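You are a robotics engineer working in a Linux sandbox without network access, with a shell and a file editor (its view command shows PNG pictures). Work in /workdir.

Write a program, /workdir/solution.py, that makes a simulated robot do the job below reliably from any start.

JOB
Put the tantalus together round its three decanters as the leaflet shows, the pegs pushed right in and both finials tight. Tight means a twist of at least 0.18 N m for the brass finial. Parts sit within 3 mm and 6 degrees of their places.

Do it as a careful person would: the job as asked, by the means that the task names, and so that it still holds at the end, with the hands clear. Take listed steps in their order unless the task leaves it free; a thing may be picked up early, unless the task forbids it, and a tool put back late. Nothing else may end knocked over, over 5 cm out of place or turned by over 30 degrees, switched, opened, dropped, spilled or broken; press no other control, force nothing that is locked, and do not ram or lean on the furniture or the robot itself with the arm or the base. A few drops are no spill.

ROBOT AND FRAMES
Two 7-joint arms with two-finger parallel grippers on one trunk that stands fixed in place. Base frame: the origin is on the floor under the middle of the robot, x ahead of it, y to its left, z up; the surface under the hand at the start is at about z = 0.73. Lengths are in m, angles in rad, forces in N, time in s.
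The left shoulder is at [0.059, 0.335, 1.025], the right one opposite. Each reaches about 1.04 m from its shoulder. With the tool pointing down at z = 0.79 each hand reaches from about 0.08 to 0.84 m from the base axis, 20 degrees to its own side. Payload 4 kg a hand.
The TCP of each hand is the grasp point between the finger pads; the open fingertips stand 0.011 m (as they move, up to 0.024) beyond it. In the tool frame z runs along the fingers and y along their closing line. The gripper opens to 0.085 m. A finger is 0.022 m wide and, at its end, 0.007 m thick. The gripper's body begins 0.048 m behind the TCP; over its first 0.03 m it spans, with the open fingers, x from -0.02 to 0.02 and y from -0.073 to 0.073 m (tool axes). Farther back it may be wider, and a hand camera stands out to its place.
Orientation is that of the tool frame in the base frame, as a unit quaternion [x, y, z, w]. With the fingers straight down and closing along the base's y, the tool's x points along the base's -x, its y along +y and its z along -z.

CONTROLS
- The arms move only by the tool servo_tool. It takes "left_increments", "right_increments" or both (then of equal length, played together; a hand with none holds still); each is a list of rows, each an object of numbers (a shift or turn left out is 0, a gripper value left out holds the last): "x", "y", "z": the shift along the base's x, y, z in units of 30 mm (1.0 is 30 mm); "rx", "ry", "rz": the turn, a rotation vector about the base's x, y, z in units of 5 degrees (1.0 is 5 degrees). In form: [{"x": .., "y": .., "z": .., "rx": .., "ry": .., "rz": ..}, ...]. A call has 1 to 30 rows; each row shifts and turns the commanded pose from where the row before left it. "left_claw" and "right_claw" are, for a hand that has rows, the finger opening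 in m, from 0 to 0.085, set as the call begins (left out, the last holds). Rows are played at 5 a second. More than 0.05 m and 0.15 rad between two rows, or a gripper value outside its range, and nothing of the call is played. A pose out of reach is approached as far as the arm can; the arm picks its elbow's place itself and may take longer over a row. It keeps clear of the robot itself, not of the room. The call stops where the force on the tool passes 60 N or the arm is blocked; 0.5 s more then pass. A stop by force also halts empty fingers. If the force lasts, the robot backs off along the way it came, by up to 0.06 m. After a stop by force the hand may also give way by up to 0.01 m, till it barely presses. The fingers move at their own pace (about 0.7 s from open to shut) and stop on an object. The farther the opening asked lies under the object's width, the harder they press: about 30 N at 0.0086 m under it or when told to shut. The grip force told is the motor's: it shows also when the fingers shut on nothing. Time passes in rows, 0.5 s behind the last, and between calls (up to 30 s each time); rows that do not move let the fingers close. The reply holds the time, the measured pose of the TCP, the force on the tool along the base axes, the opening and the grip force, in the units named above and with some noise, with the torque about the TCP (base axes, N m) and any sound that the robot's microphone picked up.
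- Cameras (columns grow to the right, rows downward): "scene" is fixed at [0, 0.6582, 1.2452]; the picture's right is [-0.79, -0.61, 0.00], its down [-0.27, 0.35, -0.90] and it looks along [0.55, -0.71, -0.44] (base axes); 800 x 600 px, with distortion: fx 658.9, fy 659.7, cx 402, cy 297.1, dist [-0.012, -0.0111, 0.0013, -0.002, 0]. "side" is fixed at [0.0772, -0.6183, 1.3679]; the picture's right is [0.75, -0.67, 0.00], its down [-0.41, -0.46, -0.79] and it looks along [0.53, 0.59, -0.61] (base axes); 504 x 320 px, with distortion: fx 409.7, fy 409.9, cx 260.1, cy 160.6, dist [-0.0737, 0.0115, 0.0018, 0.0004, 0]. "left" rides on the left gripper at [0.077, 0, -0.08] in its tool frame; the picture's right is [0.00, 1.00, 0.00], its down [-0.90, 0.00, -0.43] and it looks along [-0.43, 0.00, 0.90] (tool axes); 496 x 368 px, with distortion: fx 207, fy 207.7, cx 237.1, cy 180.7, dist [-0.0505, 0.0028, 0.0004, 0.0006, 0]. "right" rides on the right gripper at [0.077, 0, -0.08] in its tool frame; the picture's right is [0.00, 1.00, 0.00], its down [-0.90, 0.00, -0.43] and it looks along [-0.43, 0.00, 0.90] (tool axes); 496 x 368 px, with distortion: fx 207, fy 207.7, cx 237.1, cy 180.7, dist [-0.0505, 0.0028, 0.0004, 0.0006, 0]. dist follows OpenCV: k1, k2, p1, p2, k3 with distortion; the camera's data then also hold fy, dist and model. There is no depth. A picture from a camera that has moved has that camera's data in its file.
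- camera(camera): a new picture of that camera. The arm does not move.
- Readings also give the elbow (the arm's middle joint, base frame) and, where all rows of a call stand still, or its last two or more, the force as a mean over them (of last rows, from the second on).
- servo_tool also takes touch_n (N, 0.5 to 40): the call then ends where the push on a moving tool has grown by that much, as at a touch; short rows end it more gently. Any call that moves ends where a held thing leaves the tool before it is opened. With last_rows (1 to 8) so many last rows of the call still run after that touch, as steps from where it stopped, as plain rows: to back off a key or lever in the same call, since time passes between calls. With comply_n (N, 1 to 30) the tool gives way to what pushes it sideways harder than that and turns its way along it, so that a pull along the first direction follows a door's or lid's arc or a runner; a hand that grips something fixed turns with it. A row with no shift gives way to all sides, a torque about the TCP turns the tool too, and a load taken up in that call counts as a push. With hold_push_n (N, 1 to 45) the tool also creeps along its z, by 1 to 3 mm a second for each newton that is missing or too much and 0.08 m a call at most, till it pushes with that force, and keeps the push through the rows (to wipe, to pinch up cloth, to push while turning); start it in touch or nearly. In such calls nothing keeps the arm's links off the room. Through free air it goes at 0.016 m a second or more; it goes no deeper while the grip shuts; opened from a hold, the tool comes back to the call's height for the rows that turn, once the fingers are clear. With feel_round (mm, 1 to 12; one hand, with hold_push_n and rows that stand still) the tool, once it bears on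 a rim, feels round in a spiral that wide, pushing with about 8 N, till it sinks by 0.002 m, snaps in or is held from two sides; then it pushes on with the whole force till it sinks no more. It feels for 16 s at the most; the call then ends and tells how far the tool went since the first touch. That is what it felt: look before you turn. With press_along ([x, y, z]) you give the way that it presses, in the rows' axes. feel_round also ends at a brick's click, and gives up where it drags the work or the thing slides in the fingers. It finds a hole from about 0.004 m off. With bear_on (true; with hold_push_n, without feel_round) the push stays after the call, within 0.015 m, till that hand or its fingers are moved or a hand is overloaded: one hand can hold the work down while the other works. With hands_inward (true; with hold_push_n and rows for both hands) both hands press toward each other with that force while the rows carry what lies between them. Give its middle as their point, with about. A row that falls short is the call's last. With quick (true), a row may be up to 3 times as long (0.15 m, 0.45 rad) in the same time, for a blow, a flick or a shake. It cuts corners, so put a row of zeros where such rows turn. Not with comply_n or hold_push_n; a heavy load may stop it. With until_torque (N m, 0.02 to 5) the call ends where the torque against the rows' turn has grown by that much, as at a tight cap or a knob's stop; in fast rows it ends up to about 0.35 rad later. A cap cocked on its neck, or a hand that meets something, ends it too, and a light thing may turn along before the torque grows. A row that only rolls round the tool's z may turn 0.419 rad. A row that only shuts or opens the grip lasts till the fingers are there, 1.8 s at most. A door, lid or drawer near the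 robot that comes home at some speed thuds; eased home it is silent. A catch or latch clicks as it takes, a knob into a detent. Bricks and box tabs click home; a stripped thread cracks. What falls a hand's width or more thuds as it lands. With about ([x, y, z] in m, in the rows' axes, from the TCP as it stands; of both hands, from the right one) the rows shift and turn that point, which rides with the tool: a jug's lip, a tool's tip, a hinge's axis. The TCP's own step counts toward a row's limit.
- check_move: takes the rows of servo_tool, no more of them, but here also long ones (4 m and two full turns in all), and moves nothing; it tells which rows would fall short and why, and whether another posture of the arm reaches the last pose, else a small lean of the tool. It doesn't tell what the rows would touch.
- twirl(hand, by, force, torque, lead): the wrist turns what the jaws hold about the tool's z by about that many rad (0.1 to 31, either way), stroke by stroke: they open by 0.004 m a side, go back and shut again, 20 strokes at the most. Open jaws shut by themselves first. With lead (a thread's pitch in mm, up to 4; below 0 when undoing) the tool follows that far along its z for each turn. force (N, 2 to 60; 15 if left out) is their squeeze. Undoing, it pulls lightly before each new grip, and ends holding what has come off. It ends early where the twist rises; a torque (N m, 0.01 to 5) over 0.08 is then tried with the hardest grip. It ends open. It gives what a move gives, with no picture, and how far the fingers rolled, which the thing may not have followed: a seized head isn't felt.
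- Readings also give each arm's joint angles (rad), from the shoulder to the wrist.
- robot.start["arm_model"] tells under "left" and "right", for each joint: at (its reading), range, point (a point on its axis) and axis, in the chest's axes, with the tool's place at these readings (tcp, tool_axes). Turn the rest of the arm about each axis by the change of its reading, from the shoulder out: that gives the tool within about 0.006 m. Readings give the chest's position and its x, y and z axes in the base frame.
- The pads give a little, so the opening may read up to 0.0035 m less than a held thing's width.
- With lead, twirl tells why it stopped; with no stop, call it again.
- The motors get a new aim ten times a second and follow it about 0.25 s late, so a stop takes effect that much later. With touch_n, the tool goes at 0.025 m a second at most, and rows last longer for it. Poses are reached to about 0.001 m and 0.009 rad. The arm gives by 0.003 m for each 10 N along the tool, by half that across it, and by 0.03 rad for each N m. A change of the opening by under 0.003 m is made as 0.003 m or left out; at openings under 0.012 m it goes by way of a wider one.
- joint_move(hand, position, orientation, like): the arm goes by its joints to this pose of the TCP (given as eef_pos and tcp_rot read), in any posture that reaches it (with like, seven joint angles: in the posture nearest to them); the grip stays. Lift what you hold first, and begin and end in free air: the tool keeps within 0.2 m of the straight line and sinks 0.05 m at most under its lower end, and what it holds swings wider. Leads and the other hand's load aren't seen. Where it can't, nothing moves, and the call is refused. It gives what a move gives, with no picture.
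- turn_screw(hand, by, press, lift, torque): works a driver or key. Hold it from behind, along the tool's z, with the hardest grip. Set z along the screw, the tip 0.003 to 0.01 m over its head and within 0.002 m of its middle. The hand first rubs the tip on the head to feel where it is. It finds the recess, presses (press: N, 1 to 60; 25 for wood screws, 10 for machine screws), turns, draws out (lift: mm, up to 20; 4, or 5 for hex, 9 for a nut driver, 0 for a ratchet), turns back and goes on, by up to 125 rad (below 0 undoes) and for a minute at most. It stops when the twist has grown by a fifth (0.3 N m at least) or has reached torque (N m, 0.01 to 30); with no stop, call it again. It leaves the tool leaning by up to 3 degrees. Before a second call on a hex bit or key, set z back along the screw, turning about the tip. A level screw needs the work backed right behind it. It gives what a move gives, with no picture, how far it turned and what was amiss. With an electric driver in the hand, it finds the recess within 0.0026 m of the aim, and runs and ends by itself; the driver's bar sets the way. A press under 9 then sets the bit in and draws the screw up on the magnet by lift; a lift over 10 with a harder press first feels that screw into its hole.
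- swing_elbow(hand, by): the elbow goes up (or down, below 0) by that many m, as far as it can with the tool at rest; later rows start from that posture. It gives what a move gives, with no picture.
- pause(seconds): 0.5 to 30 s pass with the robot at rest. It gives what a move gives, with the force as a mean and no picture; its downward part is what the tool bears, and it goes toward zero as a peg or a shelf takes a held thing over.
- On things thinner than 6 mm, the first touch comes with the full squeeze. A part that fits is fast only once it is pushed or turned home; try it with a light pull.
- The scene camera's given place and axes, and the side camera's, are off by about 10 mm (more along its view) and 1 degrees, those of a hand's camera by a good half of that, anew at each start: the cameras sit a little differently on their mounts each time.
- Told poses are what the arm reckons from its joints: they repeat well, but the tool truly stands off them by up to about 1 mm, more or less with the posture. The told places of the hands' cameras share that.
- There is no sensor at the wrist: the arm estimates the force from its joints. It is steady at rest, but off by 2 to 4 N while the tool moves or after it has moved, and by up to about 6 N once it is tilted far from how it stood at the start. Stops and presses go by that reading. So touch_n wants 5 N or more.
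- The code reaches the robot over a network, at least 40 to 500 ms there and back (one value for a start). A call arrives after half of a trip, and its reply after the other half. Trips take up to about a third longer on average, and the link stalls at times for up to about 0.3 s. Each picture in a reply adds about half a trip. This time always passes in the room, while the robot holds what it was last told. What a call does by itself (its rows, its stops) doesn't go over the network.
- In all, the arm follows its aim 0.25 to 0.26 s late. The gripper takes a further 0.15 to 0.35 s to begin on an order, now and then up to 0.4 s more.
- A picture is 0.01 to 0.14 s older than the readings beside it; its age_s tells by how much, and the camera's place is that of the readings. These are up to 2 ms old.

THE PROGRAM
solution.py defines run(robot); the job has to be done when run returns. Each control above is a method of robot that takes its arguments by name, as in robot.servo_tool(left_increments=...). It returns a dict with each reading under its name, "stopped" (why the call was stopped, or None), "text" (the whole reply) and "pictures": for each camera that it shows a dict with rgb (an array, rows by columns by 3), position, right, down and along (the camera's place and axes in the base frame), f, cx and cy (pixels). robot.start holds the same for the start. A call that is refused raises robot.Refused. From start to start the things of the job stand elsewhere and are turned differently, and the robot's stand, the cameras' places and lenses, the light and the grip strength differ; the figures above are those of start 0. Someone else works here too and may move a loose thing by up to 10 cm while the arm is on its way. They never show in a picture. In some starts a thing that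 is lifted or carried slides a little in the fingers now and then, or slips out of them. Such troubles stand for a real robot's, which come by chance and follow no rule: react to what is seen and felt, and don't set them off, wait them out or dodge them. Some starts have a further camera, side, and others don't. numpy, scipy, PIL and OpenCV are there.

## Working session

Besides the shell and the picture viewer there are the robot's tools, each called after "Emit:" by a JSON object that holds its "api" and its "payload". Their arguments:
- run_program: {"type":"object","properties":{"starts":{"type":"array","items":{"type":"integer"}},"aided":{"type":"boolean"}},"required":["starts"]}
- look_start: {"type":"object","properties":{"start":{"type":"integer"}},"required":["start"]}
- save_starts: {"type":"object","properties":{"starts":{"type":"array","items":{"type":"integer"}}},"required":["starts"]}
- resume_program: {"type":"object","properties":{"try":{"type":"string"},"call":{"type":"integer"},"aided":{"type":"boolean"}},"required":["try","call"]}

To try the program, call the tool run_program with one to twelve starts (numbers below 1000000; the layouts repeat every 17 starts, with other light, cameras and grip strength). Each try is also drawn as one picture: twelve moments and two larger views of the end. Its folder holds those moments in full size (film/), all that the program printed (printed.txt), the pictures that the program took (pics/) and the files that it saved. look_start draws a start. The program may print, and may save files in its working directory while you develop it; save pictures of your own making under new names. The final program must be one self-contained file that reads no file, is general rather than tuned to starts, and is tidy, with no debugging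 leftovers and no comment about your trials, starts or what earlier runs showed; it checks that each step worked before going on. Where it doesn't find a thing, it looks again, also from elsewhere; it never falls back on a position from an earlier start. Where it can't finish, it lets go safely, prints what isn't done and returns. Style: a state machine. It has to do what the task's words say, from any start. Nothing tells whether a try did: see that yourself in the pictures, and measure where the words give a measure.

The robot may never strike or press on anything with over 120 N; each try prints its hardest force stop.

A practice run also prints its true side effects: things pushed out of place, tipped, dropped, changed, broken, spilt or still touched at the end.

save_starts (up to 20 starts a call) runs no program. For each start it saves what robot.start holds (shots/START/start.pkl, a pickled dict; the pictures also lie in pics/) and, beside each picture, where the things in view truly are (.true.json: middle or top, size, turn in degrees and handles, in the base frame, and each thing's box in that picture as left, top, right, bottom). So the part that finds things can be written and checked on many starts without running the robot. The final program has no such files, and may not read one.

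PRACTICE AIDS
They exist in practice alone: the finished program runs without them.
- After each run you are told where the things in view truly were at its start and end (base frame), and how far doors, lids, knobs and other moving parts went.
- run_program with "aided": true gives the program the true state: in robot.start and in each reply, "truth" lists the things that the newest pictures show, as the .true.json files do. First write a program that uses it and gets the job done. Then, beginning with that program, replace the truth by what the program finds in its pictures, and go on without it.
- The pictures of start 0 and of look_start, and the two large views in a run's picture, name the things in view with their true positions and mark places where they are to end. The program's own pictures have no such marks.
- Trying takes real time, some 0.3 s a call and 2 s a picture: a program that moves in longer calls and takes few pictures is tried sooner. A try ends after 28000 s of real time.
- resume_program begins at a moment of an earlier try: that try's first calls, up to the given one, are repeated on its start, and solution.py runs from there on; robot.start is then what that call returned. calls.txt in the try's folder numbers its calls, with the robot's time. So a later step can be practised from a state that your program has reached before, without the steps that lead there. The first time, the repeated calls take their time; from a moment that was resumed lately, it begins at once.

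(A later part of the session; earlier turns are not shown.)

```bash
cd /workdir && cat src/g_skills.py
```

```text
# ---------------------------------------------------------------- skills

HIGH_VIEWS = ((0.45, 0.15, 10), (0.62, 0.22, 20), (0.5, 0.38, 90),
              (0.55, 0.05, 90), (0.5, 0.18, 180), (0.52, 0.17, 260))
HELD, SLID = (0.6, 0.3, 0.6, 0.3, 0.5, 0.3), (5, 0.4, 5, 0.5, 6, 0.5)
SEATED, AMISS = (1.2, 1.2, 1.5, 0.7, 0.7, 1.5), (3, 3, 8, 3, 3, 3)
STANDING = (1.5, 1.5, 0.2, 0.6, 0.6, 1)
NUDGES = np.array([(0, 0), (0, 0), (1.3, 0), (-1.3, 0), (0, 1.3), (0, -1.3),
                   (1.8, 1.8), (-1.8, -1.8), (1.8, -1.8), (-1.8, 1.8)]) * MM


def tool_at(hand, x, y, z, heading):
    """The pose of a tool that points down, with y and the heading counted outward."""
    return to_poses(np.array([x, OUTWARD[hand] * y, z, 0, 0, OUTWARD[hand] * heading * DEG]))


class Worker(Rig):
    """What the robot can do with the things on the table: look, take, put down and fit."""

    def __init__(self, robot):
        super().__init__(robot)
        self.world, self.lights, self.keep_free = World(), {}, []

    # ---- getting about

    def obstacles(self, arm, *left_out):
        return self.world.around(arm.load, *left_out) + [Part("hand", HAND, pose=self.other(arm).pose)]

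    def try_travel(self, arm, tool, claw=None):
        """Go to a tool pose by a clear path; tells whether there is one."""
        path = find_path(arm.hand, arm.state, to_states(arm.hand, tool), arm.spheres(claw), self.obstacles(arm))
        if path is None or not self.can_follow(arm, path):
            return False
        self.follow(arm, path, claw)
        return True

    def travel(self, arm, tool, claw=None):
        if not self.try_travel(arm, tool, claw):
            raise Setback(f"there is no clear path for the {arm.hand} hand")

    def park(self, arm):
        """Take an arm out of the other's way."""
        parked = tool_at(arm.hand, 0.3, 0.42, 1.05, 70)
        if stride(between(arm.pose, parked)) < 20 * MM or self.try_travel(arm, parked):
            return
        for heading in (180, 100, 260):
            if self.try_travel(arm, tool_at(arm.hand, 0.42, 0.25, 1.08, heading)):
                break
        else:
            self.creep(arm, shift(LIFT) @ backed(arm.pose, 10 * MM), "free air")
        self.travel(arm, parked)

    def approach(self, tools, opening, left_out=(), hands=HANDS, costs=0, hover=HOVER):
        """Hover before the handiest of some tool poses; gives the arm and the pose, or Nones."""
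        options = []
        for arm in (self.arms[hand] for hand in hands):
            total = costs + 0.4 * stride(to_states(arm.hand, tools) - arm.state) + effort(
                arm.hand, tools, [-hover * tools[:, :3, 2]], hand_spheres(opening), self.world.around(*left_out))
            options += [(total[k], arm, tools[k]) for k in np.flatnonzero(np.isfinite(total))]
        for _, arm, tool in sorted(options, key=lambda option: option[0])[:8]:
            self.park(self.other(arm))
            if self.try_travel(arm, backed(tool, hover), opening):
                return arm, tool
        return None, None

    def withdraw(self, arm):
        """Leave the things by the way that the hand came."""
        self.slide(arm, arm.way_back)
        arm.way_back = None

    # ---- looking

    def see(self, arm):
        view = self.look(arm)
        view.sort_colours(self.lights[arm.hand])
        return view

    def look_over(self, arm, attempt):
        """Pictures of the table from high up; each further attempt looks from elsewhere."""
        self.park(self.other(arm))
        views, other_way = [], np.sin(2.0 * attempt) * np.array([-0.05, 0.08, 25])
        for x, y, heading in HIGH_VIEWS + other_way:
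            if any(self.try_travel(arm, tool_at(arm.hand, x, y, z, heading), OPEN) for z in (1.02, 1.07)):
                views.append(self.look(arm))
        if not views:
            raise Setback(f"the {arm.hand} hand gets nowhere to look")
        if arm.hand not in self.lights:
            self.lights[arm.hand] = table_light(views)
        for view in views:
            view.sort_colours(self.lights[arm.hand])
        return views

    def look_round(self, point, distance, hands=HANDS):
        """Pictures of a point from four sides, with the tool a distance from it or more."""
        views = []
        for side in range(4):
            heading, lean, across, farther = grid(90 * side + np.array([-30, 0, 30]), (0, -25, 25),
                                                  (0, -25, 25), (0, 0.05, 0.11)).T
            states = np.c_[np.tile(point, (len(lean), 1)), np.c_[across, lean, heading] * DEG]
            tools = to_poses(states) @ shift(np.outer(distance + farther, -Z))
            costs = 10 * farther + (abs(across) + abs(lean + 10)) / 80
            clear = gaps(hand_spheres(OPEN), tools, self.world.around()) > 0.9 * BERTH
            arm, _ = self.approach(tools[clear], OPEN, (), hands, costs[clear], 0)
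            if arm:
                views.append(self.see(arm))
        return views

    def spot(self, part, views):
        """Note where a part, or the plinth, lies now."""
        pose, quality = self.world.follow_up(part, views)
        if quality < FOUND:
            part.sure = False
            raise Setback(f"the {part.name} is not where it was")
        self.world.put(part, pose)

    def track(self, arm, view):
        """Note how the load sits in the fingers now."""
        pose, quality = self.world.follow_up(arm.load, [view], doubt(HELD, arm.pose), doubt(SLID, arm.pose))
        if quality > FOUND:
            arm.load.pose, arm.grip = pose, inv(pose) @ arm.pose

    def locate(self, slot, views):
        """Note where the plinth and what bears a slot stand; gives the slot's place."""
        self.spot(self.world.plinth, views)
        for part in (host.part for host in slot.hosts):
            pose, quality = self.world.refit(part, part.pose, views, 3, doubt(STANDING))
            if quality > FOUND:
                part.pose = pose
        return slot.place(self.world.plinth.pose)

    def inspect(self, slot, views):
        """Look how a part sits in its slot; gives how far it stands out, endless if it is awry."""
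        part, home = slot.part, self.locate(slot, views)
        pose, quality = self.world.follow_up(part, views, doubt(SEATED, home), doubt(AMISS, home))
        if quality < FOUND:
            part.sure, part.slot = False, None
            raise Setback(f"the {part.name} is not in its place")
        part.pose = pose
        off = between(UPRIGHT, inv(part.shape.like(home, pose)) @ pose)
        awry = norm(off[:2]) > 4 * MM + 0.05 * abs(off[2]) or norm(off[3:]) > 7 * DEG
        return np.inf if awry else off[2] * np.sign(slot.depth)

    # ---- taking and leaving

    def take(self, arm, part, leg):
        """Grip a part as a leg says, wherever the camera then shows it to be, and lift it."""
        hold = inv(part.pose) @ leg.take
        self.travel(arm, backed(leg.take), leg.width + SLACK)
        for _ in range(3):
            self.spot(part, [self.see(arm)])
            error = stride(between(arm.pose, backed(part.pose @ hold)))
            if stride(between(leg.take, part.pose @ hold)) > 15 * MM:
                raise Setback(f"the {part.name} has been moved")
            self.settle(arm, backed(part.pose @ hold))
            if error < 4 * MM:
                break
        arm.way_back = arm.pose
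        self.creep(arm, part.pose @ hold, part.name)
        self.spot(part, [self.see(arm)])
        if stride(between(arm.pose, part.pose @ hold)) > 6 * MM:
            raise Setback(f"the {part.name} has been moved")
        self.settle(arm, part.pose @ hold)
        self.set_claw(arm, 0)
        if abs(arm.width - leg.width) > 4 * MM:
            self.set_claw(arm, leg.width + SLACK)
            part.sure = False
            raise Setback(f"the fingers did not get the {part.name}")
        left_over = between(UPRIGHT, inv(part.pose @ hold) @ arm.pose) * (1, 0, 1, 0, 1, 0)
        arm.load, arm.grip, arm.way_back = part, hold @ moved(UPRIGHT, left_over), shift(LIFT) @ arm.pose
        self.withdraw(arm)

    def let_go(self, arm):
        """Open the fingers and draw them back."""
        arm.load, arm.way_back = None, backed(arm.pose)
        self.set_claw(arm, arm.width + 0.7 * SLACK)
        self.withdraw(arm)

    def put_down(self, arm, pose):
        """Set the load down on the table, from where it hangs over its place."""
        part = arm.load
        self.track(arm, self.see(arm))
        tool = part.shape.like(pose, part.pose) @ arm.grip
        arm.way_back = shift(LIFT) @ tool
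        self.settle(arm, arm.way_back)
        self.lower(arm, tool)
        self.let_go(arm)
        part.pose = at_rest(part.shape, part.pose)
        self.spot(part, [self.see(arm)])

    def put_anywhere(self, arm):
        """Set the load down at the handiest free place."""
        part, options = arm.load, []
        for pose, cost, _ in stops(self.world, part, self.keep_free):
            poses = pose @ part.shape.spins
            tools = shift(2 * MM * Z) @ poses @ arm.grip
            costs = cost + 0.6 * stride(to_states(arm.hand, tools) - arm.state) + effort(
                arm.hand, tools, [LIFT], hand_spheres(arm.width + SLACK), self.obstacles(arm))
            options += [(costs[k], poses[k]) for k in np.argsort(costs)[:2] if np.isfinite(costs[k])]
        for _, pose in sorted(options, key=lambda option: option[0])[:12]:
            if self.try_travel(arm, shift(LIFT) @ pose @ arm.grip):
                return self.put_down(arm, pose)
        raise Setback(f"there is no place to put the {part.name} down")

    def can_carry(self, arm, part, leg, way):
        """Whether there are clear paths, within the arm's reach, for all of a leg."""
        take, leave = (to_states(arm.hand, tool) for tool in (leg.take, leg.leave))
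        hover, lifted, before = (state + np.r_[by, 0, 0, 0] for state, by in (
            (take, -HOVER * leg.take[:3, 2]), (take, LIFT), (leave, way)))
        laden = np.vstack([hand_spheres(leg.width), part.shape.spheres(inv(part.pose) @ leg.take)])
        there = find_path(arm.hand, arm.state, hover, arm.spheres(leg.width + SLACK), self.obstacles(arm))
        if there is None:
            return False
        onward = find_path(arm.hand, lifted, before, laden, self.obstacles(arm, part))
        return onward is not None and self.can_follow(arm, np.array([*there, take, *onward, leave]))

    def bring(self, part, goal=None, waiting=()):
        """Do the next move toward a goal, or set a part aside.

        Gives the arm if it now holds the part before the goal. waiting lists the parts for
        which this one is being taken out of the way.
        """
        world, states = self.world, [arm.state for arm in self.arms.values()]
        for leg in itertools.islice(plan(world, part, goal, world.around(part), self.keep_free, states), 30):
            arm, way = self.arms[leg.hand], goal.way if leg.stop is None else LIFT
            self.park(self.other(arm))
            part.tried[leg.hand, leg.hold] += 1
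            if self.can_carry(arm, part, leg, way):
                pose = leg.leave @ inv(leg.take) @ part.pose
                self.take(arm, part, leg)
                self.travel(arm, shift(way) @ pose @ arm.grip)
                return arm if leg.stop is None else self.put_down(arm, pose)
        fixed = world.around(part, *(other for other in world.loose() if other not in waiting))
        for leg in itertools.islice(plan(world, part, goal, fixed, self.keep_free, states), 10):
            tools = np.array([leg.take, backed(leg.take), leg.leave, backed(leg.leave)])
            if len(waiting) < 3 and self.clear_away(hand_spheres(leg.width + SLACK), tools, (*waiting, part)):
                return None
        part.snags += 1
        raise Setback(f"the hands don't get at the {part.name}")

    def clear_away(self, spheres, tools, waiting=()):
        """Move the loose part that is most in the way of spheres; tells whether there is one."""
        near = {part: gaps(spheres, tools, [part]).min() for part in self.world.loose() if part not in waiting}
        part = min(near, key=near.get, default=None)
        if part is None or near[part] > 8 * MM:
            return False
        self.bring(part, None, waiting)
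        return True

    # ---- fitting

    def line_up(self, arm, slot, views):
        """Hold the load squarely before its slot; gives the tool's pose for the load at home."""
        for _ in range(4):
            views.append(self.see(arm))
            self.track(arm, views[-1])
            home = self.locate(slot, views)
            tool = arm.load.shape.like(home, arm.load.pose) @ arm.grip
            before = shift(slot.way_out(home)) @ tool
            error = stride(between(arm.pose, before))
            if error > 12 * MM:
                self.travel(arm, before)
                views.clear()
            self.settle(arm, before)
            if error < 1.5 * MM:
                break
        arm.way_back = arm.pose
        return tool

    def look_along(self, arm):
        """Pictures from either side of the hand's place, along the load, and back to that place."""
        start, views = arm.pose, []
        along = arm.load.pose[:3, 0] * np.sign(arm.load.pose[:3, 0] @ start[:3, 0])
        for by in (-0.07, 0.1):
            if self.try_travel(arm, shift(along * by + (-0.045, 0, 0.02)) @ start):
                views.append(self.see(arm))
        self.travel(arm, start)
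        return views

    def insert(self, arm, slot):
        """Lower the load into its slot until it bears, trying again where it meets the rim."""
        part = arm.load
        views = self.look_along(arm) if len(slot.hosts) == 2 else []
        for nudge in NUDGES:
            tool = shift(self.world.plinth.pose[:3, :2] @ nudge) @ self.line_up(arm, slot, views)
            self.settle(arm, shift(Z * (slot.depth + 5 * MM)) @ tool)
            self.lower(arm, shift(Z * slot.short) @ tool)
            self.track(arm, self.see(arm))
            out = part.pose[2, 3] - slot.place(self.world.plinth.pose)[2, 3]
            if out < min(slot.short + 3 * MM, (slot.short + slot.depth) / 2):
                return
            self.slide(arm, shift(LIFT * (slot.depth + slot.lead - out) / LIFT[2]) @ arm.pose)
            views.clear()
        raise Setback(f"the {part.name} does not go in")

    def feed(self, arm, stay, slot):
        """Push the peg in the fingers most of the way into its hole, against the other hand."""
        for nudge in NUDGES:
            tool = self.line_up(arm, slot, [])
            home = slot.place(self.world.plinth.pose)
            ahead = home[:3, 2]
            self.settle(arm, shift(slot.way_out(home) + home[:3, :2] @ nudge) @ tool)
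            gone, _ = self.push(arm, ahead, 12 * MM - slot.lead, 14, stay)
            if gone > 6 * MM - slot.lead:
                arm.load.slot, arm.load, arm.way_back = slot, None, None
                gone, _ = self.push(arm, ahead, slot.short - slot.depth - slot.lead - gone, 21, stay)
                slot.part.pose = arm.pose @ inv(arm.grip)
                return self.let_go(arm)
            self.withdraw(arm)
        raise Setback("the peg does not go in")

    def back_up(self, stay, tools):
        """Set a shut hand against the back of the plinth, in one of some tool poses."""
        back = self.world.plinth.pose[:3, 1]
        for tool in tools[:10]:
            behind = shift(10 * MM * back) @ tool
            if self.try_travel(stay, backed(behind), 0):
                stay.way_back = backed(behind)
                self.creep(stay, behind, "back of the plinth")
                return self.creep(stay, shift(-1.5 * MM * back) @ tool, "back of the plinth")
        raise Setback("the other hand does not get behind the plinth")

    def drive_home(self, arm, stay, slot):
        """Push a peg that sticks out with the shut fingertips; tells whether it is then home."""
        out = self.inspect(slot, [self.see(arm)])
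        for limit in (28, 38):
            home = slot.place(self.world.plinth.pose)
            if np.isinf(out):
                raise Setback("the peg is askew in its hole")
            tool = shift(-home[:3, 2] * (out + 5 * MM)) @ home @ PUSHER
            arm.way_back = backed(tool)
            self.slide(arm, arm.way_back, claw=0)
            self.creep(arm, tool, "peg")
            self.settle(arm, tool)
            _, stalled = self.push(arm, home[:3, 2], out + 12 * MM, limit, stay)
            self.slide(arm, shift(-5 * MM * home[:3, 2]) @ arm.pose)
            self.withdraw(arm)
            self.set_claw(arm, 40 * MM)
            before, slot.part.pose = out, slot.place(self.world.plinth.pose)
            out = self.inspect(slot, [self.see(arm)])
            if stalled and out < 1.5 * MM:
                return True
        return False
```

```bash
cd /workdir && cat src/h_job.py; cat dev/hook.py dev/rv.py dev/ed.py
```

```text
# ---------------------------------------------------------------- the job

TWIST, THREAD_PITCH = 0.25, 1.0
MOST_SETBACKS, MOST_ROUNDS = 7, 30


class Job(Worker):
    """The state machine: each state does one piece of work and names the state that follows."""

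    def __init__(self, robot):
        super().__init__(robot)
        self.steps = leaflet(self.world)
        self.rounds, self.setbacks = Counter(), Counter()

    def run(self):
        state = "survey"
        while state != "end":
            self.rounds[state] += 1
            try:
                state = getattr(self, state)()
            except Setback as setback:
                print(f"{state}: {setback}")
                self.setbacks[state] += 1
                state = "recover" if self.setbacks[state] <= MOST_SETBACKS else "give_up"
            if self.rounds[state] > MOST_ROUNDS:
                state = "give_up"

    # ---- states

    def survey(self):
        """Look over the table, first from high up and then closer, and find what is not known."""
        world, first = self.world, self.rounds["survey"] == 1
        views = [view for arm in self.arms.values() for view in self.look_over(arm, self.rounds["survey"] - 1)]
        volume = Volume(views)
        world.table |= volume.bare_table()
        mounts = [arm.mount for arm in self.arms.values()] if world.plinth.pose is None else []
        self.find_plinth(views, volume, mounts)
        self.verify(views)
        lost = [part for part in world.parts if not part.sure]
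        world.search([part for part in lost if part.shape in (LEAFLET, BAR, POST, DECANTER)], views, volume)
        if first or any(not part.sure for part in lost):
            for hand in HANDS[::-1]:
                views += self.look_round(world.plinth.centre - 0.04 * X, 0.13, [hand])
            world.put(world.plinth, world.refit(world.plinth, world.plinth.pose, views, 6, mounts=mounts)[0])
            self.verify(views)
            world.search([part for part in world.parts if not part.sure], views, Volume(views))
        for part in lost:
            if part.sure and part in world.pieces and not (first and self.lies_as_usual(part)):
                world.reorient(part, self.look_round(part.centre, 0.08) or views)
        world.table |= cv2.dilate(footprints(world.around(*world.fixtures)), np.ones((11, 11)))
        missing = [part.name for part in world.parts if not part.sure]
        if missing and (self.rounds["survey"] < 3 or not all(part.sure for part in world.pieces)):
            raise Setback("not found: " + ", ".join(missing))
        return "make_room"

    def make_room(self):
        """Take the bar from behind the plinth, where the work will shut it off."""
        world = self.world
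        if not self.open_slots("pegs"):
            self.keep_free = []
            return "posts"
        self.keep_free = [Part("room to work", WORK_ROOM, pose=work_pose(world, self.steps))]
        if gaps(BAR.spheres(), world.bar.pose, self.keep_free) > 0:
            return "posts"
        self.bring(world.bar)
        return "make_room"

    def posts(self):
        return "posts" if self.stand_in_place("posts") else "move_plinth"

    def move_plinth(self):
        """Slide the plinth to where nothing fixed is before the peg holes."""
        world, plinth = self.world, self.world.plinth
        goal = work_pose(world, self.steps) if self.open_slots("pegs") else plinth.pose
        if stride(between(plinth.pose, goal)) < MM:
            return "pegs"
        self.keep_free[0].pose = goal
        if self.clear_away(PLINTH.spheres(), np.array([plinth.pose, *straight(plinth.pose, goal, 6)])[1:]):
            return "move_plinth"
        arm, tool = self.approach(plinth.pose @ WEB_GRIPS, WEB + SLACK, [plinth])
        if not arm:
            raise Setback("the hands don't get at the plinth")
        hold, arm.way_back = inv(plinth.pose) @ tool, arm.pose
        self.spot(plinth, [self.see(arm)])
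        if stride(between(tool, plinth.pose @ hold)) > 10 * MM:
            raise Setback("the plinth has been moved")
        self.settle(arm, backed(plinth.pose @ hold))
        self.creep(arm, plinth.pose @ hold, "plinth")
        self.set_claw(arm, 0)
        try:
            self.slide(arm, goal @ hold, 4 * MM, touch_n=15)
        finally:
            world.put(plinth, at_rest(PLINTH, arm.pose @ inv(hold)))
        self.let_go(arm)
        self.spot(plinth, [self.see(arm)])
        return "move_plinth"

    def pegs(self):
        """Push a peg right in, with the other hand behind the plinth."""
        world, plinth = self.world, self.world.plinth
        for slot in self.open_slots("pegs")[:1]:
            options = teams(slot, plinth.pose, world.around(plinth, slot.part))
            if not options:
                return self.clear_lane(slot)
            pushers = {pusher for _, pusher, _ in options}
            if slot.part:
                arm, _ = self.approach((slot.part.pose @ PUSHER)[None], 40 * MM, [slot.part], pushers)
                if not arm:
                    raise Setback("the hands don't get at the peg")
            else:
                arm = self.fetch(slot, pushers)
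            if arm:
                self.locate(slot, [self.see(arm)])
                stay, options = self.other(arm), teams(slot, plinth.pose, world.around(plinth, slot.part, arm.load))
                self.back_up(stay, [tool for _, pusher, tool in options if pusher == arm.hand])
                if arm.load:
                    self.feed(arm, stay, slot)
                slot.done = self.drive_home(arm, stay, slot)
                self.slide(stay, shift(10 * MM * plinth.pose[:3, 1]) @ stay.pose)
                self.withdraw(stay)
                if not slot.done:
                    raise Setback("the peg is not right in")
            return "pegs"
        self.keep_free = []
        return "decanters"

    def decanters(self):
        return "decanters" if self.stand_in_place("decanters") else "stoppers"

    def stoppers(self):
        """Push a stopper into its decanter: in the fingers and, if need be, with their tips."""
        for slot in self.open_slots("stoppers")[:1]:
            arm = self.press_on_top(slot) if slot.part else self.fetch(slot)
            if arm and arm.load:
                self.insert(arm, slot)
                arm.load.slot, arm.way_back = slot, None
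                self.push(arm, -Z, slot.short + 4 * MM, 20)
                self.let_go(arm)
            if arm:
                slot.done = self.inspect(slot, [self.see(arm)]) < 2 * MM
            return "stoppers"
        return "bar"

    def bar(self):
        return "bar" if self.stand_in_place("bar") else "finials"

    def finials(self):
        """Start a finial on its stud, or twirl one that is started until it is tight."""
        for slot in self.open_slots("finials")[:1]:
            if slot.part:
                self.tighten(slot)
            elif arm := self.fetch(slot):
                self.insert(arm, slot)
                arm.load.slot, arm.load, arm.way_back = slot, None, backed(arm.pose)
                self.call("twirl", hand=arm.hand, by=4.0, torque=TWIST, lead=THREAD_PITCH)
                self.withdraw(arm)
            return "finials"
        return "check"

    def check(self):
        """Look the whole over; what stands out of its place gets another push or turn."""
        world = self.world
        views = self.look_round(world.plinth.centre + 0.1 * Z, 0.2)
        self.spot(world.plinth, views)
        for step in ("pegs", "stoppers", "finials") if self.rounds["check"] == 1 else ():
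            for slot in self.steps[step]:
                near = world.best_views(slot.part, slot.part.pose, views)
                if len(near) > 1:
                    slot.done = self.inspect(slot, near) < 3 * MM
        return "make_room" if any(map(self.open_slots, self.steps)) else "finish"

    def recover(self):
        """Get both hands free and empty, so that the work can go on from what is there."""
        arms = sorted(self.arms.values(), key=lambda arm: arm.load is not None)
        for arm in arms:
            if arm.load and arm.load.slot:
                arm.load, arm.way_back = None, backed(arm.pose)
            if not arm.load and 4 * MM < arm.width:
                self.set_claw(arm, arm.width + 6 * MM)
        inside = {arm: straight(arm.pose, arm.way_back, 12) for arm in arms if arm.way_back is not None}
        for arm in inside:
            arm.way_back = None
        if inside:
            self.play(inside)
        for arm in arms:
            if arm.load:
                self.put_anywhere(arm)
            self.park(arm)
        return "make_room" if all(part.sure for part in self.world.parts) else "survey"

    def give_up(self):
        """Let go safely, as far as that can be done, and tell what is left."""
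        try:
            self.recover()
        except Setback as setback:
            print(f"giving up: {setback}")
            for arm in self.arms.values():
                self.set_down_here(arm)
        left = [f"{len(slots)} of the {step}" for step in self.steps if (slots := self.open_slots(step))]
        print("Not done: " + ", ".join(left) if left else "All parts are in, but could not be checked.")
        return "end"

    def finish(self):
        for arm in self.arms.values():
            self.park(arm)
        print("The tantalus is together.")
        return "end"

    # ---- pieces of work

    def open_slots(self, step):
        """The slots of a step that are still to do: the begun ones, then those with the nearest parts."""
        def farness(slot):
            return min((part.centre[0] for part in slot.parts if part.sure), default=0) - bool(slot.part)

        return sorted((slot for slot in self.steps[step] if not slot.done), key=farness)

    def find_plinth(self, views, volume, mounts):
        """Find the plinth; the first time, that also shows how the cameras sit on the hands."""
        world, plinth = self.world, self.world.plinth
        poses = volume.candidates(plinth, PLINTH.rests[0], FLOOR.reshape(-1, 3), 1)
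        for pose in ([] if mounts else [plinth.pose]) + poses:
            pose, quality = world.refit(plinth, PLINTH.like(pose, turn(-Z * np.pi / 2)), views, 12, mounts=mounts)
            if quality > 0.55:
                return world.put(plinth, pose)
        for mount in mounts:
            mount[:] = UPRIGHT
        raise Setback("the plinth is not found")

    def verify(self, views):
        """Bring the places of the loose parts up to date; those that are gone become unsure."""
        for part in self.world.loose():
            near = self.world.best_views(part, part.pose, views)
            if len(near) > 1:
                part.pose, quality = self.world.refit(part, part.pose, near, 6)
                part.sure = quality > FOUND

    @staticmethod
    def lies_as_usual(part):
        return part.shape is PEG or abs(part.pose[2, :3] - part.shape.rests[0][2, :3])[2] < 0.1

    def fetch(self, slot, hands=HANDS):
        """Do the next move toward filling a slot; gives the arm if it holds the part before it."""
        home = slot.place(self.world.plinth.pose)
        part = min((part for part in slot.parts if not part.slot),
                   key=lambda part: (part.snags, norm(part.centre - home[:3, 3])))
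        stop_short = home[:3, 2] * min(slot.short, 0)
        return self.bring(part, Goal(shift(stop_short) @ home, slot.way_out(home) - stop_short, hands))

    def stand_in_place(self, step):
        """Work on the next part of a step that only has to be set in; tells whether there is one."""
        for slot in self.open_slots(step)[:1]:
            if arm := self.fetch(slot):
                self.insert(arm, slot)
                part, arm.load.slot = arm.load, slot
                self.let_go(arm)
                slot.done = self.inspect(slot, [self.see(arm)]) < 2.5 * MM
                if not slot.done:
                    part.slot = None
                    raise Setback(f"the {part.name} does not sit right")
                home = part.shape.like(self.world.plinth.pose @ slot.pose, part.pose)
                part.pose = shift((part.pose - home)[:3, 3] * (1, 1, 0)) @ home
            return True
        return False

    def clear_lane(self, slot):
        """Move a loose part that keeps the hands from a peg hole, or else the plinth."""
        world, pose = self.world, self.world.plinth.pose
        options = teams(slot, pose, world.around(world.plinth, slot.part, *world.loose()))
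        if not options:
            return "move_plinth"
        home, backstop = pose @ slot.pose, shift(10 * MM * pose[:3, 1]) @ options[0][2]
        lane = shift(np.outer((0, 0.5, 1), slot.way_out(home))) @ home @ PUSHER
        if not (self.clear_away(ROUND_A_PEG, lane) or self.clear_away(
                SHUT, np.array([options[0][2], backstop, backed(backstop, HOVER / 2), backed(backstop)]))):
            raise Setback("the way to the peg hole can't be cleared")
        return "pegs"

    def press_on_top(self, slot):
        """Press a stopper down with the shut fingertips; gives the arm."""
        part = slot.part
        top = apply(part.pose, Z * (STOPPER.high[2] + tip_reach(0) + 6 * MM))[0]
        arm, tool = self.approach(shift(top) @ STOPPER.spins @ DOWN, 0, [part])
        if not arm:
            raise Setback(f"the hands don't get at the {part.name}")
        arm.way_back = arm.pose
        self.creep(arm, tool, part.name)
        self.push(arm, -Z, slot.depth + 8 * MM, 40)
        self.withdraw(arm)
        self.set_claw(arm, 45 * MM)
        part.pose = slot.place(self.world.plinth.pose)
        return arm

    def tighten(self, slot):
        """Grip a finial afresh over its stud and twirl it until the twist is reached."""
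        part, grip = slot.part, min(HOLDS[FINIAL], key=lambda hold: hold.cost)
        arm, tool = self.approach(shift(part.pose[:3, 3]) @ FINIAL.spins @ grip.pose, grip.width + SLACK, [part])
        if not arm:
            raise Setback("the hands don't get at the finial")
        if self.inspect(slot, [self.see(arm)]) > slot.depth - 2 * MM:
            part.slot = None
            raise Setback("the finial is not on its stud")
        tool[:3, 3] = part.pose[:3, 3] + grip.pose[:3, 3]
        arm.way_back = backed(tool)
        self.settle(arm, arm.way_back)
        self.creep(arm, tool, part.name)
        self.settle(arm, tool)
        for _ in range(5):
            stopped = self.call("twirl", hand=arm.hand, by=12.0, torque=TWIST, lead=THREAD_PITCH)["stopped"]
            if stopped:
                break
        part.pose = shift(Z * (arm.pose[2, 3] - tool[2, 3])) @ part.pose
        self.let_go(arm)
        slot.done = self.inspect(slot, [self.see(arm)]) < 2 * MM and "torque asked" in (stopped or "")
        if not slot.done:
            raise Setback("the finial is not tight")

    def set_down_here(self, arm):
        """As a last resort, lower the load onto whatever is under it and leave it there."""
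        try:
            if arm.load:
                self.lower(arm, shift(Z * -headroom(arm.spheres(), arm.pose)) @ arm.pose)
                self.let_go(arm)
        except Setback as setback:
            print(f"giving up: {setback}")


def run(robot):
    Job(robot).run()
import pickle, time, traceback, os, resource
np.set_printoptions(suppress=True, precision=1, linewidth=250, legacy='1.25')
_MD = np.repeat((MM, DEG), 3)
_NAMES = {'plinth': 'tantalus plinth', 'post': 'end post', 'bar': 'locking bar', 'peg': 'brass peg', 'finial': 'brass finial', 'leaflet': 'tantalus leaflet'}
class _Robot:
    def __init__(s, robot):
        s.r = robot; s.start = robot.start; s.Refused = robot.Refused; s.n = 0; s.t = robot.start.get('time', 0); s.truth = []; s.last = None
        s.f = open('log.txt', 'w', buffering=1); s.depth = 0
    def log(s, *a): print(f'{s.n:4d} {s.t:6.0f} ' + ' ' * s.depth, *a, file=s.f)
    def __getattr__(s, name):
        def call(**k):
            s.n += 1
            try: r = getattr(s.r, name)(**k)
            except s.Refused as e: s.log('REFUSED', name, e); raise
            if 'time' in r: s.t = r['time']
            if name == 'camera': s.truth = r.get('truth') or []
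            elif name == 'check_move':
                for key in r:
                    if 'fall short' in key: s.log('  short:', key, str(r[key])[:230])
            else:
                s.last = r
                if r.get('stopped') and 'as much as' not in r['stopped']: s.log('STOPPED', r['stopped'][:150])
                for key in r:
                    if 'sound' in key or 'hear' in key: s.log('SOUND', r[key])
                if name == 'twirl': s.log('twirl', k['by'], r.get('fingers rolled'), r.get('strokes'), 'z', r[k['hand'] + '_eef_pos'], 'M', r[k['hand'] + '_moment'], 'F', r[k['hand'] + '_force'], 'w', r[k['hand'] + '_width'])
            return r
        return call
def _err(R, part, pose):
    c = apply(pose, part.shape.middle * (1, 1, 29 / 27.75) if part.shape is BAR else part.shape.middle)[0]
    L = [t for t in R.truth if t['name'] == _NAMES.get(part.name, part.name)]
    if not L: return ''
    t = min(L, key=lambda t: norm(c - t['centre']))
    return f"err {(c - t['centre']) / MM} tilt {np.arccos(np.clip(pose[2, 2], -1, 1)) / DEG:.0f}/{t.get('tilt', 0)}" + (f" yaw {np.arctan2(pose[1, 0], pose[0, 0]) / DEG:.1f}/{t['yaw']}" if not part.shape.round and pose[2, 2] > 0.9 else '')
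def _st(arm): return str((arm.state / _MD).round().astype(int))
def _traced(name, show=lambda *a, **k: '', after=None):
    f = getattr(Job, name)
    def g(self, *a, **k):
        R = self.robot; R.log(name.upper() if name in _STATES else name, show(self, *a, **k)); R.depth += 1
        try:
            r = f(self, *a, **k)
            if after: R.log('->', after(self, r, *a, **k))
            return r
        except Setback as e:
            if name in _STATES: R.log('SETBACK', e)
            raise
        finally: R.depth -= 1
    setattr(Job, name, g)
_STATES = 'survey make_room posts move_plinth pegs decanters stoppers bar finials check recover give_up finish'.split()
for _n in _STATES: _traced(_n, lambda s: f'cpu {time.process_time():.0f}', (lambda s, r: '\n' + '\n'.join(f'      {p.name} {p.sure} ' + (f'{p.centre / MM} ' + _err(s.robot.everything(), p, p.pose) if p.pose is not None else '') for p in s.world.parts)) if _n == 'survey' else None)
_traced('take', lambda s, arm, part, leg: f"{part.name} {arm.hand} {(to_states(arm.hand, leg.take) / _MD).round()} -> {(to_states(arm.hand, leg.leave) / _MD).round()} {'stop' if leg.stop is not None else ''}", lambda s, r, arm, *a: f'w {arm.width / MM:.1f} F {arm.force}')
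_traced('put_down'); _traced('put_anywhere'); _traced('insert'); _traced('feed'); _traced('back_up', after=lambda s, r, stay, *a: f'{_st(stay)} F {stay.force}'); _traced('drive_home'); _traced('tighten'); _traced('press_on_top'); _traced('line_up')
_traced('inspect', after=lambda s, r, *a: f'out {r / MM:.1f}')
_traced('lower', lambda s, arm, goal: f'F {arm.force}', lambda s, r, arm, goal: f'{between(goal, arm.pose) / _MD} F {arm.force}')
_traced('push', lambda s, arm, ahead, distance, limit, stay=None: f'{distance / MM:.1f} lim {limit}', lambda s, r, *a: f'gone {r[0] / MM:.1f} {r[1]}')
_traced('look_round', after=lambda s, r, *a: f'{len(r)} views')
_play = Job.play
def _logged_play(self, paths, claw=None, still=2, **o):
    start = {arm: arm.pose for arm in paths}
    r = _play(self, paths, claw, still, **o)
    if still == 3 and any(paths.values()): self.robot.log('   ', ' | '.join(f'{arm.hand[0]} {between(start[arm], arm.pose)[:3] / MM} F {arm.force}' for arm in paths))
    return r
Job.play = _logged_play
_follow = Job.follow
def _logged_follow(self, arm, path, claw=None):
    t = self.robot.t; _follow(self, arm, path, claw)
    tw = wound(posture(arm.hand, arm.pose)[3], arm.twist)
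    self.robot.log(f'go {arm.hand[0]} {_st(arm)} n{len(path)} {self.robot.t - t:.0f}s twist {arm.twist / DEG:.0f}/{tw / DEG:.0f}' + (f' OFF {(arm.state - path[-1]) / _MD}' if stride(arm.state - path[-1]) > 4 * MM else ''))
Job.follow = _logged_follow
_look = Job.look
def _logged_look(self, arm):
    v = _look(self, arm); R = self.robot; v.meta = (R.n, arm.hand, v.told, v.tool, arm.width); v.truth = R.truth
    for t in R.truth:
        R.all = [u for u in R.all if u['name'] != t['name'] or norm(np.subtract(u['centre'], t['centre'])) > 0.01] + [t]
    return v
Job.look = _logged_look
def _everything(R):
    class E: truth = R.all
    return E
_Robot.everything = _everything; _Robot.all = []
def _record(kind, part, prior, pose, quality, views, world, extra=None):
    J = _JOB[0]
    pickle.dump(dict(n=J.robot.n, kind=kind, part=world.parts.index(part), prior=prior, pose=pose, quality=quality, views=[v.meta for v in views], mounts={h: a.mount.copy() for h, a in J.arms.items()}, lights=dict(J.lights), world=[(p.pose, p.sure) for p in world.parts], extra=extra, truth=views[-1].truth if views else None), _FITS); _FITS.flush()
_follow_up = World.follow_up
def _logged_follow_up(self, part, views, near=LEVEL, far=LEVEL):
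    pose, q = _follow_up(self, part, views, near, far); R = _JOB[0].robot
    held = [a for a in _JOB[0].arms.values() if a.load is part]
    _record('follow', part, part.pose, pose, q, views, self, (near, far))
    R.log(f"fit {part.name}{' held' if held else ''} q {q:.2f} x{len(views)} d {between(part.pose @ shift(part.shape.middle), pose @ shift(part.shape.middle)) / _MD}", _err(R, part, pose))
    return pose, q
World.follow_up = _logged_follow_up
_JOB = []
def run(robot):
    global _FITS
    _FITS = open('fits.pkl', 'wb')
    job = Job(_Robot(robot)); _JOB.append(job)
    try: job.run()
    except Exception:
        job.robot.log(traceback.format_exc()); print(traceback.format_exc()[-600:])
    print(f'time {job.robot.t:.0f} calls {job.robot.n} cpu {time.process_time():.0f} mem {resource.getrusage(0).ru_maxrss // 1024}')
from util import *
def records(run):
    d=glob.glob(f'/workdir/runs/{run}')[0]; R=[]
    with open(d+'/fits.pkl','rb') as f:
        while True:
            try: r=pickle.load(f); r['dir']=d; R.append(r)
            except EOFError: return R
@functools.cache
def picfiles(d):
    calls=[int(l.split()[0]) for l in open(d+'/calls.txt') if l.split()[-1]=='camera']
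    F=sorted((f for f in glob.glob(d+'/pics/*.png') if not os.path.basename(f).startswith('000')),key=lambda f:int(os.path.basename(f).split('_')[0]))
    return dict(zip(calls,F))
def view(r,meta):
    n,hand,told,tool,width=meta
    f=picfiles(r['dir'])[n]; p=json.load(open(f[:-4]+'.json')); p['rgb']=cv2.imread(f)[...,::-1]
    v=View(p,r['mounts'][hand],tool,width); v.told=told; v.sort_colours(r['lights'][hand]); v.n=n; return v
def restore(r):
    w=World()
    for p,(pose,sure) in zip(w.parts,r['world']): p.pose,p.sure=pose,sure
    return w,w.parts[r['part']],[view(r,m) for m in r['views']]
def shot(r,sc=3,half=70,names=None,full=False,k=-1,gam=0.6):
    w,p,V=restore(r); p.pose=r['pose']; v=V[k]; im=canvas(v,sc,gam)
    for q in [p]+[q for q in w.around(p) if names and any(n in q.name for n in names)]:
        t=Trace(v,q.shape,q.pose,w.around(q),3)
        if len(t.local):
            o,wt=t.match(1.0); ok=(wt>0.2)&(abs(o)<0.9); dots(im,t.pixels[ok],sc,(0,255,0)); dots(im,t.pixels[~ok],sc,(255,0,255))
    im=im if full else crop(im,v,p.centre,half,sc).copy()
    cv2.putText(im,f"{r['n']} {p.name} {r['quality']:.2f}",(4,14),0,0.5,(255,255,255)); return im
def find(R,n,name=''):
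    W=World(); return [r for r in R if r['n']==n and name in W.parts[r['part']].name][0]
def tile(ims,cols):
    ims=list(ims); ims+=[0*ims[0]]*(-len(ims)%cols); cv2.imwrite('/workdir/view/a.png',np.vstack([np.hstack(ims[i:i+cols]) for i in range(0,len(ims),cols)]))
if __name__=='__main__':
    R=records(sys.argv[1]); half=int(sys.argv[2]); ims=[]
    for a in sys.argv[3:]:
        n,name,*more=a.split(':'); ims.append(shot(find(R,int(n),name),sc=2 if half==0 else max(1,round(200/half)),half=half,names=more,full=half==0))
    tile(ims,min(len(ims),2 if half==0 else 4))
import glob
def sub(a,b,f=None):
    F=[g for g in sorted(glob.glob('/workdir/src/*.py')) if (f is None or g.split('/')[-1].startswith(f)) and a in open(g).read()]
    assert len(F)==1,(F,a)
    s=open(F[0]).read(); assert s.count(a)==1,(s.count(a),a); open(F[0],'w').write(s.replace(a,b))
```

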